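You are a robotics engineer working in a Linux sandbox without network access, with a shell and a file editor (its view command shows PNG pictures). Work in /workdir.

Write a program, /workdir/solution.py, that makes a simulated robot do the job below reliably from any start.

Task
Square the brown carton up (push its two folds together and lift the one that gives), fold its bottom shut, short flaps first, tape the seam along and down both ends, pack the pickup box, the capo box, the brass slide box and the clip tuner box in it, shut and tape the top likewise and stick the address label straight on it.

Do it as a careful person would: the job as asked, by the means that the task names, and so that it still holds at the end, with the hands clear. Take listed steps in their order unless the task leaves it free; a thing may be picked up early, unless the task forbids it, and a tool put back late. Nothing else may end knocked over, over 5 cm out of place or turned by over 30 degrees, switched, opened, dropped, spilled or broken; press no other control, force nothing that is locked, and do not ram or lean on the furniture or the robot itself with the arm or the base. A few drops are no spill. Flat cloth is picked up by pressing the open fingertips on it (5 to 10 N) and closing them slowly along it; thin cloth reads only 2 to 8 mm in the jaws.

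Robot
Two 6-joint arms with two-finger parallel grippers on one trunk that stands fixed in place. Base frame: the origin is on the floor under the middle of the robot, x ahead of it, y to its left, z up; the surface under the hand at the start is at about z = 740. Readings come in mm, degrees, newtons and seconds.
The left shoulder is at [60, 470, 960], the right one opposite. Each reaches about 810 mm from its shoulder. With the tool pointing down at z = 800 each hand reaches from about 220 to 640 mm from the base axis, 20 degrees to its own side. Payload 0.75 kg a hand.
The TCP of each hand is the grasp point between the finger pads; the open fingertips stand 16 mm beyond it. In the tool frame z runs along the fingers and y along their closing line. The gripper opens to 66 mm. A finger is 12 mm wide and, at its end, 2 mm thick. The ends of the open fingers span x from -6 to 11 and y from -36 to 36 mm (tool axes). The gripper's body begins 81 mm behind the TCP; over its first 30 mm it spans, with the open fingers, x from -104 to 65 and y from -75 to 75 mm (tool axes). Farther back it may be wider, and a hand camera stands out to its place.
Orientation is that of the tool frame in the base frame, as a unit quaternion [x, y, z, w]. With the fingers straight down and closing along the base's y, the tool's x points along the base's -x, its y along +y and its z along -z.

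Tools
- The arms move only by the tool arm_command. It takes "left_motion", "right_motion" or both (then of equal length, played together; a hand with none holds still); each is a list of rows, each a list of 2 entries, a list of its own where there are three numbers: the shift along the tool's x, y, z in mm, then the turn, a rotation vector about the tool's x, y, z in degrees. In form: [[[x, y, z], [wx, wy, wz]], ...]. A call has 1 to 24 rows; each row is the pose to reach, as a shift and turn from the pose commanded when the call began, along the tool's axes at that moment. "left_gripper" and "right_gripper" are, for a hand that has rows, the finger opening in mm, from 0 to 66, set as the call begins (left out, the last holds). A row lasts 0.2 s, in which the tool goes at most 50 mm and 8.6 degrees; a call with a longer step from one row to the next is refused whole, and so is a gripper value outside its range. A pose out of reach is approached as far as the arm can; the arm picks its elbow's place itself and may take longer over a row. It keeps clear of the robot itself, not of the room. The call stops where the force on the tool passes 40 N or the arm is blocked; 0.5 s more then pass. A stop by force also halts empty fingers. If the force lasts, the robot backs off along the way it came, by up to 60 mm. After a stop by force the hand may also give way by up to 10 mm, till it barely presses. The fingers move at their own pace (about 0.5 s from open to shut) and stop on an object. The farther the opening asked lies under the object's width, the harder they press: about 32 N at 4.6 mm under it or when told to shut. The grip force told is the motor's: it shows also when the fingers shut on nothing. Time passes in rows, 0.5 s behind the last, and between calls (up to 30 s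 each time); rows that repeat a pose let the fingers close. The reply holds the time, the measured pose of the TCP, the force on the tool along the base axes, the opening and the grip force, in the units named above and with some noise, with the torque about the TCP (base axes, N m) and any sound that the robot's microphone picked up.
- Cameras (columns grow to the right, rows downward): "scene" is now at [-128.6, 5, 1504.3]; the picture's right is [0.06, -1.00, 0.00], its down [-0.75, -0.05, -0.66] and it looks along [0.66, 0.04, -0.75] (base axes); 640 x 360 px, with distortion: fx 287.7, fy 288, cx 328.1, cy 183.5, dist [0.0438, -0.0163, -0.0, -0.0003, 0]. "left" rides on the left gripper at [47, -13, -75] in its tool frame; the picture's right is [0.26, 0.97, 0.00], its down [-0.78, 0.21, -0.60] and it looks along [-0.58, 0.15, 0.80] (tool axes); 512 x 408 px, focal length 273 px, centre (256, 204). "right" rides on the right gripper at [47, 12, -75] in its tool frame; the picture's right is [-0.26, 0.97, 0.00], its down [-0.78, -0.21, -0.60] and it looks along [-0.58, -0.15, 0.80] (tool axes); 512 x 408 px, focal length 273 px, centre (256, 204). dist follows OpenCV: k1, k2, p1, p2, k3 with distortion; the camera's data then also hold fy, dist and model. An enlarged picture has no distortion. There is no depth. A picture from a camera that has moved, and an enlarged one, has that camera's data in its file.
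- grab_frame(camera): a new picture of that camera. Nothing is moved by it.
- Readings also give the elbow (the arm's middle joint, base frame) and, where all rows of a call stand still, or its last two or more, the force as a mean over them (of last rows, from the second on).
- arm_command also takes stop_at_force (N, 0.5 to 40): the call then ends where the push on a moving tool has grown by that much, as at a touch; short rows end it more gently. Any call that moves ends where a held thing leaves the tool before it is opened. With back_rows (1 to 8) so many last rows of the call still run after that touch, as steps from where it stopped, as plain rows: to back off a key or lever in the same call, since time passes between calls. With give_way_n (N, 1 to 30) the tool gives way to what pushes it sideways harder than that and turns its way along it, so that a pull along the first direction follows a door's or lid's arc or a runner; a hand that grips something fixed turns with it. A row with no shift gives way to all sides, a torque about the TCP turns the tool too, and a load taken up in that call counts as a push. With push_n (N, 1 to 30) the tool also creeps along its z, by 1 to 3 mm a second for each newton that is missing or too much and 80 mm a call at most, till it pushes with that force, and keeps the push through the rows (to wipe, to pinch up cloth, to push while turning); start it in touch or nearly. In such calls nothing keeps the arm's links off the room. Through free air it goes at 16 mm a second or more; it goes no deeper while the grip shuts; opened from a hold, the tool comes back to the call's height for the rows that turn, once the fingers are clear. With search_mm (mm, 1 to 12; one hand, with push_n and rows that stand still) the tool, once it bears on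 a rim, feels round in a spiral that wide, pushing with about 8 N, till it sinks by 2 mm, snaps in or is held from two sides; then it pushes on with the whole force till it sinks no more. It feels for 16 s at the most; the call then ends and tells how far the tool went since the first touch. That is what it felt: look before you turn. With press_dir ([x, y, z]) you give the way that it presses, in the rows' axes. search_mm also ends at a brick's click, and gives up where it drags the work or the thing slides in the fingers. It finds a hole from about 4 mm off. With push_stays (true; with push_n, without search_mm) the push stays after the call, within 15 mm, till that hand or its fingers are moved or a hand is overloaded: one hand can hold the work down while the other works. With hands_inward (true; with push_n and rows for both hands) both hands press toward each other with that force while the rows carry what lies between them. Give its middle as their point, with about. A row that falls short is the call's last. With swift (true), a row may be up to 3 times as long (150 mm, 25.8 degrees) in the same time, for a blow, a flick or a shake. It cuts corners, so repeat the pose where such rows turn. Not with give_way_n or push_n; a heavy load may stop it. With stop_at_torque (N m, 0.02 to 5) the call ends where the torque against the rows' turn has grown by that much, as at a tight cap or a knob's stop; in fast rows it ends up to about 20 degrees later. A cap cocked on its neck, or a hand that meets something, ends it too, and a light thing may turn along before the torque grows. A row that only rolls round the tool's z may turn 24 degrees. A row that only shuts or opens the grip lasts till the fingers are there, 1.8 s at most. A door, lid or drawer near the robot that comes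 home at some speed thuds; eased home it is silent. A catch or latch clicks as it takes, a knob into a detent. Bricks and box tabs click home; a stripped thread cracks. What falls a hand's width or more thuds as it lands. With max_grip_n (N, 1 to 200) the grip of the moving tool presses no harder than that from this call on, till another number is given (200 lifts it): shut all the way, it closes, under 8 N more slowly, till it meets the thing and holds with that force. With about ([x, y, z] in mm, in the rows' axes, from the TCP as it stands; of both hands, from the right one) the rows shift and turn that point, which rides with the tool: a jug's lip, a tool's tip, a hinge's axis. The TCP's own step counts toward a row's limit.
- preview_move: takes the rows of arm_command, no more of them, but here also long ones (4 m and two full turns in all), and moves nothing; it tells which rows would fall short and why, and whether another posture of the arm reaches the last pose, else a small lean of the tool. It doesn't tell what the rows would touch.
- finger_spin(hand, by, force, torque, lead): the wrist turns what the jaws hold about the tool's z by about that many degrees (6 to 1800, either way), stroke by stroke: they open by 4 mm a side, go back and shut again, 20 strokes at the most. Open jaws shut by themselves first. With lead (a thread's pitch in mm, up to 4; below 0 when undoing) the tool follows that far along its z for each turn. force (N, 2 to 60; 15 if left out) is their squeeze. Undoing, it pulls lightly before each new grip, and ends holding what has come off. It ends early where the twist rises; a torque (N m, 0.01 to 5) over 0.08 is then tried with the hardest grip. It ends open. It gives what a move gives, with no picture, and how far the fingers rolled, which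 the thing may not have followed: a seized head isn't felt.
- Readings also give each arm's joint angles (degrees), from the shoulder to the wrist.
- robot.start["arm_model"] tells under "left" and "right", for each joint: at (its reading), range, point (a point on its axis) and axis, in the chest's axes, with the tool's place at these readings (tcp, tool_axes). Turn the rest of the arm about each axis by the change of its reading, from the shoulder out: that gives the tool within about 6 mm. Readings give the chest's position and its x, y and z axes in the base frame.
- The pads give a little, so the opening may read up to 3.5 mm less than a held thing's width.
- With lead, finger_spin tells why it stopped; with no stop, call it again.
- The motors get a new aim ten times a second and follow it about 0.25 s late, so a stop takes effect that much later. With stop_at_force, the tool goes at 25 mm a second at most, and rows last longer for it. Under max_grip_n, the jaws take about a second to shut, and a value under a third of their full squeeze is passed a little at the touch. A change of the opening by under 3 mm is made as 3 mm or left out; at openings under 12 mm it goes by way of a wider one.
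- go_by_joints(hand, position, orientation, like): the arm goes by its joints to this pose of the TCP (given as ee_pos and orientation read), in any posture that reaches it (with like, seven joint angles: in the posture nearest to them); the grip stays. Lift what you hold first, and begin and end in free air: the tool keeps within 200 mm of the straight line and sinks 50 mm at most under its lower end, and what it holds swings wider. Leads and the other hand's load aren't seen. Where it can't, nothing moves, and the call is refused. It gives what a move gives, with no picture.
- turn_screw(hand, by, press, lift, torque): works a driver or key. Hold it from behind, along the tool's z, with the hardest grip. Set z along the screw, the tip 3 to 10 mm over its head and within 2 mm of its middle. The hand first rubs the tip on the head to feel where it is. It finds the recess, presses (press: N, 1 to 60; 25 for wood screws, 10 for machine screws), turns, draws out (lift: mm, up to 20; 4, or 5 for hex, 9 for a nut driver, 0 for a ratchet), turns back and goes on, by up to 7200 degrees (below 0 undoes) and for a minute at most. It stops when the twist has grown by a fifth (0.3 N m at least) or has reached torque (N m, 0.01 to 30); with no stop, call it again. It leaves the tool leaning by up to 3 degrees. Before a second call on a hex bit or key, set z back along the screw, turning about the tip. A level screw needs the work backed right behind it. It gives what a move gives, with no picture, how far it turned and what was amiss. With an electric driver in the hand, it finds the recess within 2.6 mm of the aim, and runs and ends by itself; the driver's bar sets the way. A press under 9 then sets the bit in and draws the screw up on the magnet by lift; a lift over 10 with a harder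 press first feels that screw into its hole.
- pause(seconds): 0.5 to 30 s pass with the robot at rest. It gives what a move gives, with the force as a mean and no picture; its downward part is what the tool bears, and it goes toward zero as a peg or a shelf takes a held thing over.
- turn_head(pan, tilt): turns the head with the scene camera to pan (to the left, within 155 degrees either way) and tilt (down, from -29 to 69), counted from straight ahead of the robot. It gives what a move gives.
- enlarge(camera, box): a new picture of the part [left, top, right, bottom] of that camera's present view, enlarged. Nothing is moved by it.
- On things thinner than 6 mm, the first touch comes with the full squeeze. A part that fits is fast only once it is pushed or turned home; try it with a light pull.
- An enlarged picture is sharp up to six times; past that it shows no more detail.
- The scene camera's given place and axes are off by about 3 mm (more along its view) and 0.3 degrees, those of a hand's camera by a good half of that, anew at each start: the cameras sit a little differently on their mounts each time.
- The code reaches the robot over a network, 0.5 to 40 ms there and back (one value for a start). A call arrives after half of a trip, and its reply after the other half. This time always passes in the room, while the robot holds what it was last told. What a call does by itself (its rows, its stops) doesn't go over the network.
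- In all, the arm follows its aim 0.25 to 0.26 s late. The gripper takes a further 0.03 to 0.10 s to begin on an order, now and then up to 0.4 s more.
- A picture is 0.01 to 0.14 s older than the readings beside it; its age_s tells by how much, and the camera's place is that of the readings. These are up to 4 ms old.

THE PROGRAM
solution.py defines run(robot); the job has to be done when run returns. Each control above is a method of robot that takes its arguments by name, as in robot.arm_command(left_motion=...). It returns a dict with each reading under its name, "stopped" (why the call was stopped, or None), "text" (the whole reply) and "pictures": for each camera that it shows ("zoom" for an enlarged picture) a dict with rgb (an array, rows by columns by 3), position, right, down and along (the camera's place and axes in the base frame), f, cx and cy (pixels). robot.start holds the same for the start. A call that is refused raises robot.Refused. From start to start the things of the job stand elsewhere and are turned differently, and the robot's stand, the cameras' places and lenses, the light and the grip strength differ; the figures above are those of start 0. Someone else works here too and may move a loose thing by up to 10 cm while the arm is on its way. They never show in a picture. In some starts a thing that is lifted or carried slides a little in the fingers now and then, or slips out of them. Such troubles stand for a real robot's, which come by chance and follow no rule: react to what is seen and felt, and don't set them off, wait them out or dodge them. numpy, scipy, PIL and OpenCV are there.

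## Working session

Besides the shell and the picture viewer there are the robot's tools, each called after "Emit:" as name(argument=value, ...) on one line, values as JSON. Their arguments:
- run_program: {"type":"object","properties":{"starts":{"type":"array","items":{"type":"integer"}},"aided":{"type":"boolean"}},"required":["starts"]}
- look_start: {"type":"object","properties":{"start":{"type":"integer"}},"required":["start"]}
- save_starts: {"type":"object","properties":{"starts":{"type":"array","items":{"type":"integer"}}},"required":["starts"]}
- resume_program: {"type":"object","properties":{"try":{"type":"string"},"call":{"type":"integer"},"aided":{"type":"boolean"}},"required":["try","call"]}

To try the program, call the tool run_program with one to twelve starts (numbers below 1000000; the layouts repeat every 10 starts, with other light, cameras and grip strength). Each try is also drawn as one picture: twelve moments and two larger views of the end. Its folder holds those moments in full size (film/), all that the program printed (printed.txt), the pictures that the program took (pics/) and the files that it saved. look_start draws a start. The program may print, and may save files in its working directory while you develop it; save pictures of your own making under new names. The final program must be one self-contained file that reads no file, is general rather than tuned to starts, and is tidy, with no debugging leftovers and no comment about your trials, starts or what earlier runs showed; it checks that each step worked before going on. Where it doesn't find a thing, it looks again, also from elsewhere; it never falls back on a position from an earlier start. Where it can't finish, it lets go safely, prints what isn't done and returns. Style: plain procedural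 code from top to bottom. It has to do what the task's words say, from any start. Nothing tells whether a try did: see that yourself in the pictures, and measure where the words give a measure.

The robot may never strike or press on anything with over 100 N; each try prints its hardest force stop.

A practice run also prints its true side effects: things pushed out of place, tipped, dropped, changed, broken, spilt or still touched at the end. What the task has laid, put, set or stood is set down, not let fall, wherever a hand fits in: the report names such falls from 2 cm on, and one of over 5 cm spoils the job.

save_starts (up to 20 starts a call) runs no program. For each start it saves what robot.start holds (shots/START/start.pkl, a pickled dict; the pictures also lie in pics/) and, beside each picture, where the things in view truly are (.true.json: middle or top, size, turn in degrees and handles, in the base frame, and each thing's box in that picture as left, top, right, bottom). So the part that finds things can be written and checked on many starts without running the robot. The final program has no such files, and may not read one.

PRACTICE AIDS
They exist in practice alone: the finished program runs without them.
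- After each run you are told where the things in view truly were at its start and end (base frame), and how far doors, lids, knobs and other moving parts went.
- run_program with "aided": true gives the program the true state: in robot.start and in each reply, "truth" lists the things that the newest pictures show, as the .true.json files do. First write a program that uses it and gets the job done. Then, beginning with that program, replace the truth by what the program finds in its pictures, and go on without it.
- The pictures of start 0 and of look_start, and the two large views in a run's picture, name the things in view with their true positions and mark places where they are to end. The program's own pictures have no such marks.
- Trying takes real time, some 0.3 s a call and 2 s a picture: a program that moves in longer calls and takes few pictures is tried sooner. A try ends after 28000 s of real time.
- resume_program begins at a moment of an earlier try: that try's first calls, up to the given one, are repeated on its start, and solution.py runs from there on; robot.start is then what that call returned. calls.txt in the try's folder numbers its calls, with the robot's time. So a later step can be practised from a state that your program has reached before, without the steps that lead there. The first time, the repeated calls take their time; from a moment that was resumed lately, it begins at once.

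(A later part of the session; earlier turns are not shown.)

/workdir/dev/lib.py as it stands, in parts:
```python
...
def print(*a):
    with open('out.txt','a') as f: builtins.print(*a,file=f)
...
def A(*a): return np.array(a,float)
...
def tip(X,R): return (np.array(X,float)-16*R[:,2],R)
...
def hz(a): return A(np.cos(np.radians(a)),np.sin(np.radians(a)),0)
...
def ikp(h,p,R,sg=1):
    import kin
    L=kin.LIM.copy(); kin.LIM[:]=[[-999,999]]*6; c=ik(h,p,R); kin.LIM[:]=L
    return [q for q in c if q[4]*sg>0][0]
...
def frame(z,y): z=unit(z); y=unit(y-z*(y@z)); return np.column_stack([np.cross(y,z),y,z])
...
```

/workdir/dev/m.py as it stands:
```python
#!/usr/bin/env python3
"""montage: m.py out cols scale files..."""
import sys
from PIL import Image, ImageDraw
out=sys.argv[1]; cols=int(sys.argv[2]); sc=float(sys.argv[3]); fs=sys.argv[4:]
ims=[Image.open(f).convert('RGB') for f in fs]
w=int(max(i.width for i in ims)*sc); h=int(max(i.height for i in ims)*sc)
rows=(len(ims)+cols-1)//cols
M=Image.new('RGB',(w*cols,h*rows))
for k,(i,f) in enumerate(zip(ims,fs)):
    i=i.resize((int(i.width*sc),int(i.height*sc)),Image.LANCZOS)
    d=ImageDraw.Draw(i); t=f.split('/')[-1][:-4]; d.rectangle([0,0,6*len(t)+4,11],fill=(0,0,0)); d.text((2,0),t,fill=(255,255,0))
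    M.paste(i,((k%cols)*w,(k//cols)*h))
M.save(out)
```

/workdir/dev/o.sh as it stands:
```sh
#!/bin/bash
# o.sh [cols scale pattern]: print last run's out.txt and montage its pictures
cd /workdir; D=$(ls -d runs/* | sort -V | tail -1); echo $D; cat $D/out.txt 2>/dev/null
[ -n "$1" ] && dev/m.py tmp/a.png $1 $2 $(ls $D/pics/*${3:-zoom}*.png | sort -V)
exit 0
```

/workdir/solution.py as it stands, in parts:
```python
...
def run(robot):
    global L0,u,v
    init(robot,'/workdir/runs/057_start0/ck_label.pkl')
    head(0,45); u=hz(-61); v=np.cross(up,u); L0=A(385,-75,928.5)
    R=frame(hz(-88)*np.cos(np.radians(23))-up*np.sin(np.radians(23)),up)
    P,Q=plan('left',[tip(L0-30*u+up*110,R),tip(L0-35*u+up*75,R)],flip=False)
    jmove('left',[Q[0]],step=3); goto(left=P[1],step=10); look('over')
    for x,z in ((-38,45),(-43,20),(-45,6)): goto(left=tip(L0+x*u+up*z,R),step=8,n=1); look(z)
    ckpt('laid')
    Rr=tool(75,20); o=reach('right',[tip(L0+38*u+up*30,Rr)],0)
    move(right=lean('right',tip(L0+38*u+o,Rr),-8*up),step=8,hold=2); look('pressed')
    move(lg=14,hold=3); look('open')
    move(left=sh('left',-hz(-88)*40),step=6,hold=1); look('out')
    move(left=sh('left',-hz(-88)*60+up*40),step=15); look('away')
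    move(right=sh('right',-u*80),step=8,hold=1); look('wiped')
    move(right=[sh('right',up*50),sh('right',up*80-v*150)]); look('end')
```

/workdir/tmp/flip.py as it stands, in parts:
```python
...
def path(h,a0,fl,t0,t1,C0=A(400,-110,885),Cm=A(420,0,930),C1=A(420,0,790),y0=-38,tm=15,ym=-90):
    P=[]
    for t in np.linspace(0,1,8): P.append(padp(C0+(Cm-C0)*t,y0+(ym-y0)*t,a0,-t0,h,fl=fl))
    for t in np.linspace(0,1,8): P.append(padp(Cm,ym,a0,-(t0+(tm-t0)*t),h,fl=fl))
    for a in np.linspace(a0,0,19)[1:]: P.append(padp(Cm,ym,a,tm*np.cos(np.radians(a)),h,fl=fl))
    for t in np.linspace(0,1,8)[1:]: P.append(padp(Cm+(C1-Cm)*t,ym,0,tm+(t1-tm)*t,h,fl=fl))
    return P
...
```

```bash
cd /workdir; python3 - <<'EOF'
import sys; sys.path.insert(0,'dev')
from lib import *
from builtins import print
for z in (1030,935,850):
  for az in (-63,-88,-100):
    R=frame(hz(az)*np.cos(np.radians(23))-up*np.sin(np.radians(23)),up)
    print(z,az,ikp('left',*tip(A(370,-50,z),R)))
EOF
```

```text
1030 -63 [ 57.3  14.5  99.3  97.9   5.3 169.9]
1030 -88 [ 46.7  20.5  90.2  78.7  38.3 175.4]
1030 -100 [ 43.3  26.3  80.8  73.7  53.3 175.3]
935 -63 [ 57.3  23.8 105.7 162.1  17.2 104.9]
935 -88 [ 46.7  28.9  96.6  97.8  37.8 151.2]
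935 -100 [ 43.3  33.9  87.5  84.8  50.6 157.5]
850 -63 [ 57.3  35.3 106.6 169.3  29.2  97.2]
850 -88 [ 46.7  39.5  97.4 111.4  40.7 133.7]
850 -100 [ 43.3  43.7  88.4  93.6  50.4 143.6]
```

```bash
cd /workdir; sed -i "s/\[tip(L0-30\*u+up\*110,R),tip(L0-35\*u+up\*75,R)\]/[tip(L0-60*u+up*80,R),tip(L0-35*u+up*70,R)]/" solution.py; python3 dev/dry.py runs/057_start0/ck_label.pkl 2>&1 | tail -5
```

```text
plan left 9.0 [ 45.5  17.  100.   86.4  38.5 164.9] [ 46.4  21.9  94.4  85.8  37.8 166.2]
plan right 53.0 [ 41.9  16.7  86.6  12.4  60.3 -37.8] [ 41.9  16.7  86.6  12.4  60.3 -37.8]
dry ok
```

Emit:
resume_program(try="057_start0", call=308, aided=true)

```text
start 0: the program ran to its end; ended at 411 s after 34 calls; force stops 0; side effects: none; picture: runs/058_start0/film.png
truly, at the start (base frame, mm): brown carton middle [452.0, 88.0, 742.0], turned -81.0 degrees; pickup box middle [623.0, 274.0, 758.0], turned -42.0 degrees; brown carton inside top [408.0, 81.0, 828.0], turned -81.0 degrees; capo box middle [549.0, -303.0, 753.0], turned 36.0 degrees; brass slide box middle [365.0, 306.0, 757.0], turned -17.0 degrees; clip tuner box middle [388.0, -270.0, 755.0], turned 7.0 degrees; address label middle [459.0, 448.0, 815.0], turned -105.0 degrees; brown carton back bottom flap middle [385.0, -94.0, 752.0], turned to 0.0 degrees (shut 90.0, open 0.0); brown carton left bottom flap middle [358.0, 109.0, 749.0], turned to 0.0 degrees (shut 90.0, open 0.0); brown carton front bottom flap middle [359.0, 74.0, 742.0], turned to 0.0 degrees (shut 90.0, open 0.0); brown carton left wall middle [447.0, 123.0, 749.0], turned to 2.0 degrees (shut 90.0, open 0.0); brown carton back wall middle [477.0, -80.0, 752.0], turned to 178.0 degrees (shut 90.0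, open 0.0); label feeder middle [484.0, 441.0, 777.0], turned -105.0 degrees; brown carton left top flap middle [536.0, 136.0, 749.0], turned to 0.0 degrees (shut 90.0, open 0.0); brown carton front top flap middle [545.0, 102.0, 742.0], turned to 0.0 degrees (shut 90.0, open 0.0); brown carton back top flap middle [570.0, -66.0, 752.0], turned to 0.0 degrees (shut 90.0, open 0.0)
truly, at the end (base frame, mm): brown carton middle [318.0, -120.0, 876.0], turned -31.0 degrees; pickup box middle [623.0, 274.0, 758.0], turned -42.0 degrees; brown carton inside top [363.0, -46.0, 921.0], turned -31.0 degrees; capo box middle [549.0, -302.0, 753.0], turned 35.0 degrees; brass slide box middle [353.0, 288.0, 757.0], turned -40.0 degrees; clip tuner box middle [382.0, -276.0, 755.0], turned 8.0 degrees; address label middle [349.0, -10.0, 929.0], turned -147.0 degrees; brown carton back bottom flap middle [391.0, -12.0, 927.0], turned to 90.1 degrees (shut 90.0, open 0.0); brown carton left bottom flap middle [298.0, -7.0, 923.0], turned to 89.8 degrees (shut 90.0, open 0.0); brown carton back wall middle [414.0, 25.0, 876.0], turned to 92.0 degrees (shut 90.0, open 0.0); brown carton front bottom flap middle [341.0, -83.0, 927.0], turned to 90.1 degrees (shut 90.0, open 0.0); brown carton left wall middle [262.0, 16.0, 876.0], turned to 88.0 degrees (shut 90.0, open 0.0); brown carton left top flap middle [262.0, 16.0, 787.0], turned to 0.0 degrees (shut 90.0, open 0.0); brown carton right wall middle [470.0, -111.0, 876.0], turned to 88.0 degrees (shut 90.0, open 0.0); brown carton front top flap middle [318.0, -121.0, 783.0], turned to -1.0 degrees (shut 90.0, open 0.0); label feeder middle [484.0, 441.0, 777.0], turned -105.0 degrees
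truly, parts that move: brown carton back bottom flap turns from 90 (shut) to 0 (open) degrees: 0 at the start, 0 to 90.2 on the way, 90.1 at the end; brown carton left bottom flap turns from 90 (shut) to 0 (open) degrees: 0 at the start, 0 to 89.9 on the way, 89.8 at the end; brown carton front bottom flap turns from 90 (shut) to 0 (open) degrees: 0 at the start, 0 to 90.2 on the way, 90.1 at the end; brown carton left wall turns from 90 (shut) to 0 (open) degrees: 2 at the start, 2 to 88 on the way, 88 at the end; brown carton back wall turns from 90 (shut) to 0 (open) degrees: 178 at the start, 92 to 178 on the way, 92 at the end; brown carton left top flap turns from 90 (shut) to 0 (open) degrees: 0 at the start, 0 to 0 on the way, 0 at the end; brown carton front top flap turns from 90 (shut) to 0 (open) degrees: 0 at the start, -3.7 to 1 on the way, -1 at the end; brown carton back top flap turns from 90 (shut) to 0 (open) degrees: 0 at the start, 0 to 0.4 on the way, 0.4 at the end
```

```bash
cd /workdir; dev/o.sh | cut -c1-250; D=$(ls -d runs/* | sort -V | tail -1); dev/m.py tmp/a.png 4 0.7 $(ls $D/pics/*zoom.png | tail -10)
```

```text
runs/058_start0
plan left 9.0 [ 45.5  17.  100.   86.4  38.5 164.9] [ 46.4  21.9  94.4  85.8  37.8 166.2]
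  L over (array([-25.9,   0.7,  41.5]), -153.0, 78) [343.0, -181.0, 876.0]
  L 45 (array([-20.2,  -1.4,  29.5]), -153.0, 48) [343.0, -181.0, 876.0]
  L 20 (array([-19.4,  -4.1,  16.5]), -152.0, 15) [343.0, -181.0, 876.0]
  L 6 (array([-20.7,  -2.3,  10.5]), -149.0, 24) [343.0, -181.0, 876.0]
CKPT laid 325
plan right 53.0 [ 41.9  16.7  86.6  12.4  60.3 -37.8] [ 41.9  16.7  86.6  12.4  60.3 -37.8]
  L pressed (array([-2.7, -0.8,  8.5]), -148.0, 0) [349.0, -180.0, 876.0]
  L open (array([-4. ,  1.1,  6.5]), -148.0, 0) [350.0, -179.0, 876.0]
  L out (array([-5.7,  2. ,  0.5]), -148.0, 0) [350.0, -178.0, 876.0]
  L away (array([-5.7,  2. ,  0.5]), -148.0, 0) [350.0, -178.0, 876.0]
  L wiped (array([-69.5,   8.8,   0.5]), -149.0, 0) [325.0, -119.0, 876.0]
  L end (array([-74.3,   0. ,   0.5]), -147.0, 0) [318.0, -120.0, 876.0]
```

View /workdir/tmp/a.png

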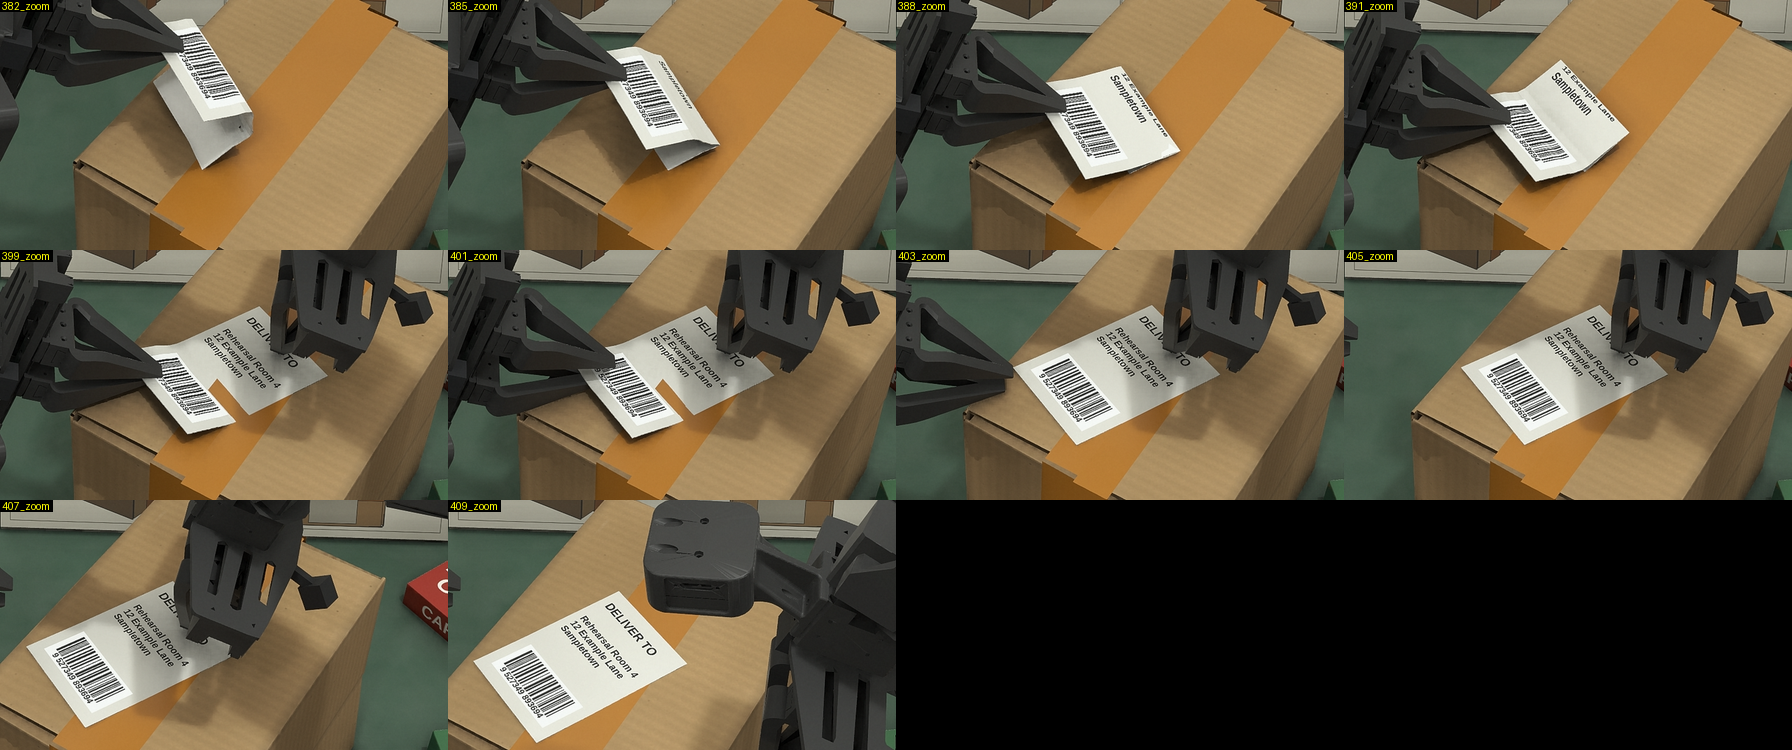

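```bash
cd /workdir; cp solution.py dev/exp_label.py
cat dev/geo.py; python3 - <<'EOF'
import json,glob
for s in range(10):
    for f in glob.glob(f'/workdir/shots/{s}/pics/000_scene.true.json'):
        t=json.load(open(f)); t=t if isinstance(t,list) else t['things']
        print(s,[{k:v for k,v in x.items() if k!='name'} for x in t if 'leaflet' in x['name']])
EOF
python3 -c "
import pickle
d=pickle.load(open('/workdir/shots/0/start.pkl','rb')); print(d['arm_model']['left']); print({k:v for k,v in d['pictures']['scene'].items() if k!='rgb'}); print({k:v for k,v in d['pictures']['left'].items() if k!='rgb'})"
```

```text
import numpy as np, cv2, pickle, json
from scipy.spatial.transform import Rotation as Rot
def load_pic(path):
    from PIL import Image
    d=json.load(open(path[:-4]+'.json'))
    d={k:(np.array(v,float) if isinstance(v,list) else v) for k,v in d.items()}
    d['rgb']=np.array(Image.open(path).convert('RGB')); return d
def project(pic,X):
    d=np.asarray(X,float)-pic['position']; z=d@pic['along']
    x,y=(d@pic['right'])/z,(d@pic['down'])/z
    if pic.get('dist') is not None:
        k1,k2,p1,p2,k3=pic['dist']; r2=np.minimum(x*x+y*y,3); g=1+k1*r2+k2*r2**2+k3*r2**3
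        x,y=x*g+2*p1*x*y+p2*(r2+2*x*x), y*g+p1*(r2+2*y*y)+2*p2*x*y
    return np.stack([pic['cx']+pic['f']*x,pic['cy']+pic.get('fy',pic['f'])*y],-1)
def ray(pic,u):
    u=np.asarray(u,float)
    x=(u[...,0]-pic['cx'])/pic['f']; y=(u[...,1]-pic['cy'])/pic.get('fy',pic['f'])
    if pic.get('dist') is not None:
        k1,k2,p1,p2,k3=pic['dist']; x0,y0=x,y
        for _ in range(8):
            r2=x*x+y*y; g=1+k1*r2+k2*r2**2+k3*r2**3
            x,y=(x0-2*p1*x*y-p2*(r2+2*x*x))/g,(y0-p1*(r2+2*y*y)-2*p2*x*y)/g
    return x[...,None]*pic['right']+y[...,None]*pic['down']+pic['along']
def onplane(pic,u,z):
    d=ray(pic,u); return pic['position']+d*((z-pic['position'][2])/d[...,2])[...,None]
def top(pic,z,xr,yr,res):
    xs=np.arange(xr[1],xr[0],-res); ys=np.arange(yr[1],yr[0],-res)
    X,Y=np.meshgrid(xs,ys,indexing='ij'); u=project(pic,np.stack([X,Y,np.full_like(X,z)],-1).astype(float)).astype(np.float32)
    return cv2.remap(pic['rgb'],u[...,0],u[...,1],cv2.INTER_CUBIC)
0 []
1 [{'centre': [708.0, 25.0, 873.0], 'size': [420.0, 193.0, 265.0], 'yaw': -88.0, 'tilt': 0, 'foot_top_z': [740.0, 1005.0], 'box': [245, -2, 377, 100]}]
2 []
3 []
4 []
5 []
6 []
7 []
8 []
9 []
{'at': [38.9, 0.98, 0.0, 93.92, 0.0, 86.25, 38.77], 'range': [[-175.0, 175.0], [-104.0, 70.0], [0.0, 0.0], [2.0, 178.0], [-175.0, 175.0], [-105.0, 126.0], [-175.0, 175.0]], 'point': [[60.0, 470.0, -48.0], [60.0, 470.0, 0.0], [60.0, 470.0, 0.0], [110.3, 429.4, 298.9], [265.4, 304.2, 281.9], [343.0, 241.7, 273.3], [341.3, 243.0, 168.6]], 'axis': [[0.0, 0.0, -1.0], [0.6279, 0.7783, 0.0], [0.0, 0.0, 0.0], [0.6279, 0.7783, 0.0], [-0.7754, 0.6256, 0.0854], [0.6279, 0.7783, 0.0], [0.0157, -0.0126, 0.9998]], 'slides': [False, False, False, False, False, False, False], 'tcp': [339.9, 244.2, 73.6], 'tool_axes': [[-0.9999, 0.0014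, 0.0149], [0.0016, 0.9999, 0.0126], [-0.0149, 0.0126, -0.9998]]}
{'position': array([-128.6,    5. , 1504.3]), 'right': array([ 0.0641, -0.9979,  0.    ]), 'down': array([-0.7457, -0.0479, -0.6645]), 'along': array([ 0.6632,  0.0426, -0.7473]), 'f': 287.7, 'cx': 328.1, 'cy': 183.5, 'fy': 288.0, 'dist': array([ 0.0438, -0.0163, -0.    , -0.0003,  0.    ]), 'model': 'radial', 'age_s': 0.024}
{'position': array([ 293. ,  231.5, 1109.3]), 'right': array([-0.2548,  0.9669,  0.0159]), 'down': array([0.785 , 0.1972, 0.5872]), 'along': array([ 0.5647,  0.1621, -0.8093]), 'f': 272.9, 'cx': 256.0, 'cy': 204.0, 'age_s': 0.04}
```

```bash
cd /workdir; ls; ls dev; wc -l dev/*.py
```

```text
dev
pics
runs
shots
solution.py
start0
tmp
__pycache__
dry.py
exp_flip.py
exp_hold.py
exp_label.py
exp_shut.py
exp_standup.py
exp_turn90.py
geo.py
kin.py
lib.py
m.py
o.sh
plot.py
stiff.py
v.sh
   35 dev/dry.py
   32 dev/exp_flip.py
   32 dev/exp_hold.py
   20 dev/exp_label.py
   21 dev/exp_shut.py
   19 dev/exp_standup.py
   40 dev/exp_turn90.py
   29 dev/geo.py
   39 dev/kin.py
  321 dev/lib.py
   14 dev/m.py
   12 dev/plot.py
   34 dev/stiff.py
  648 total
```

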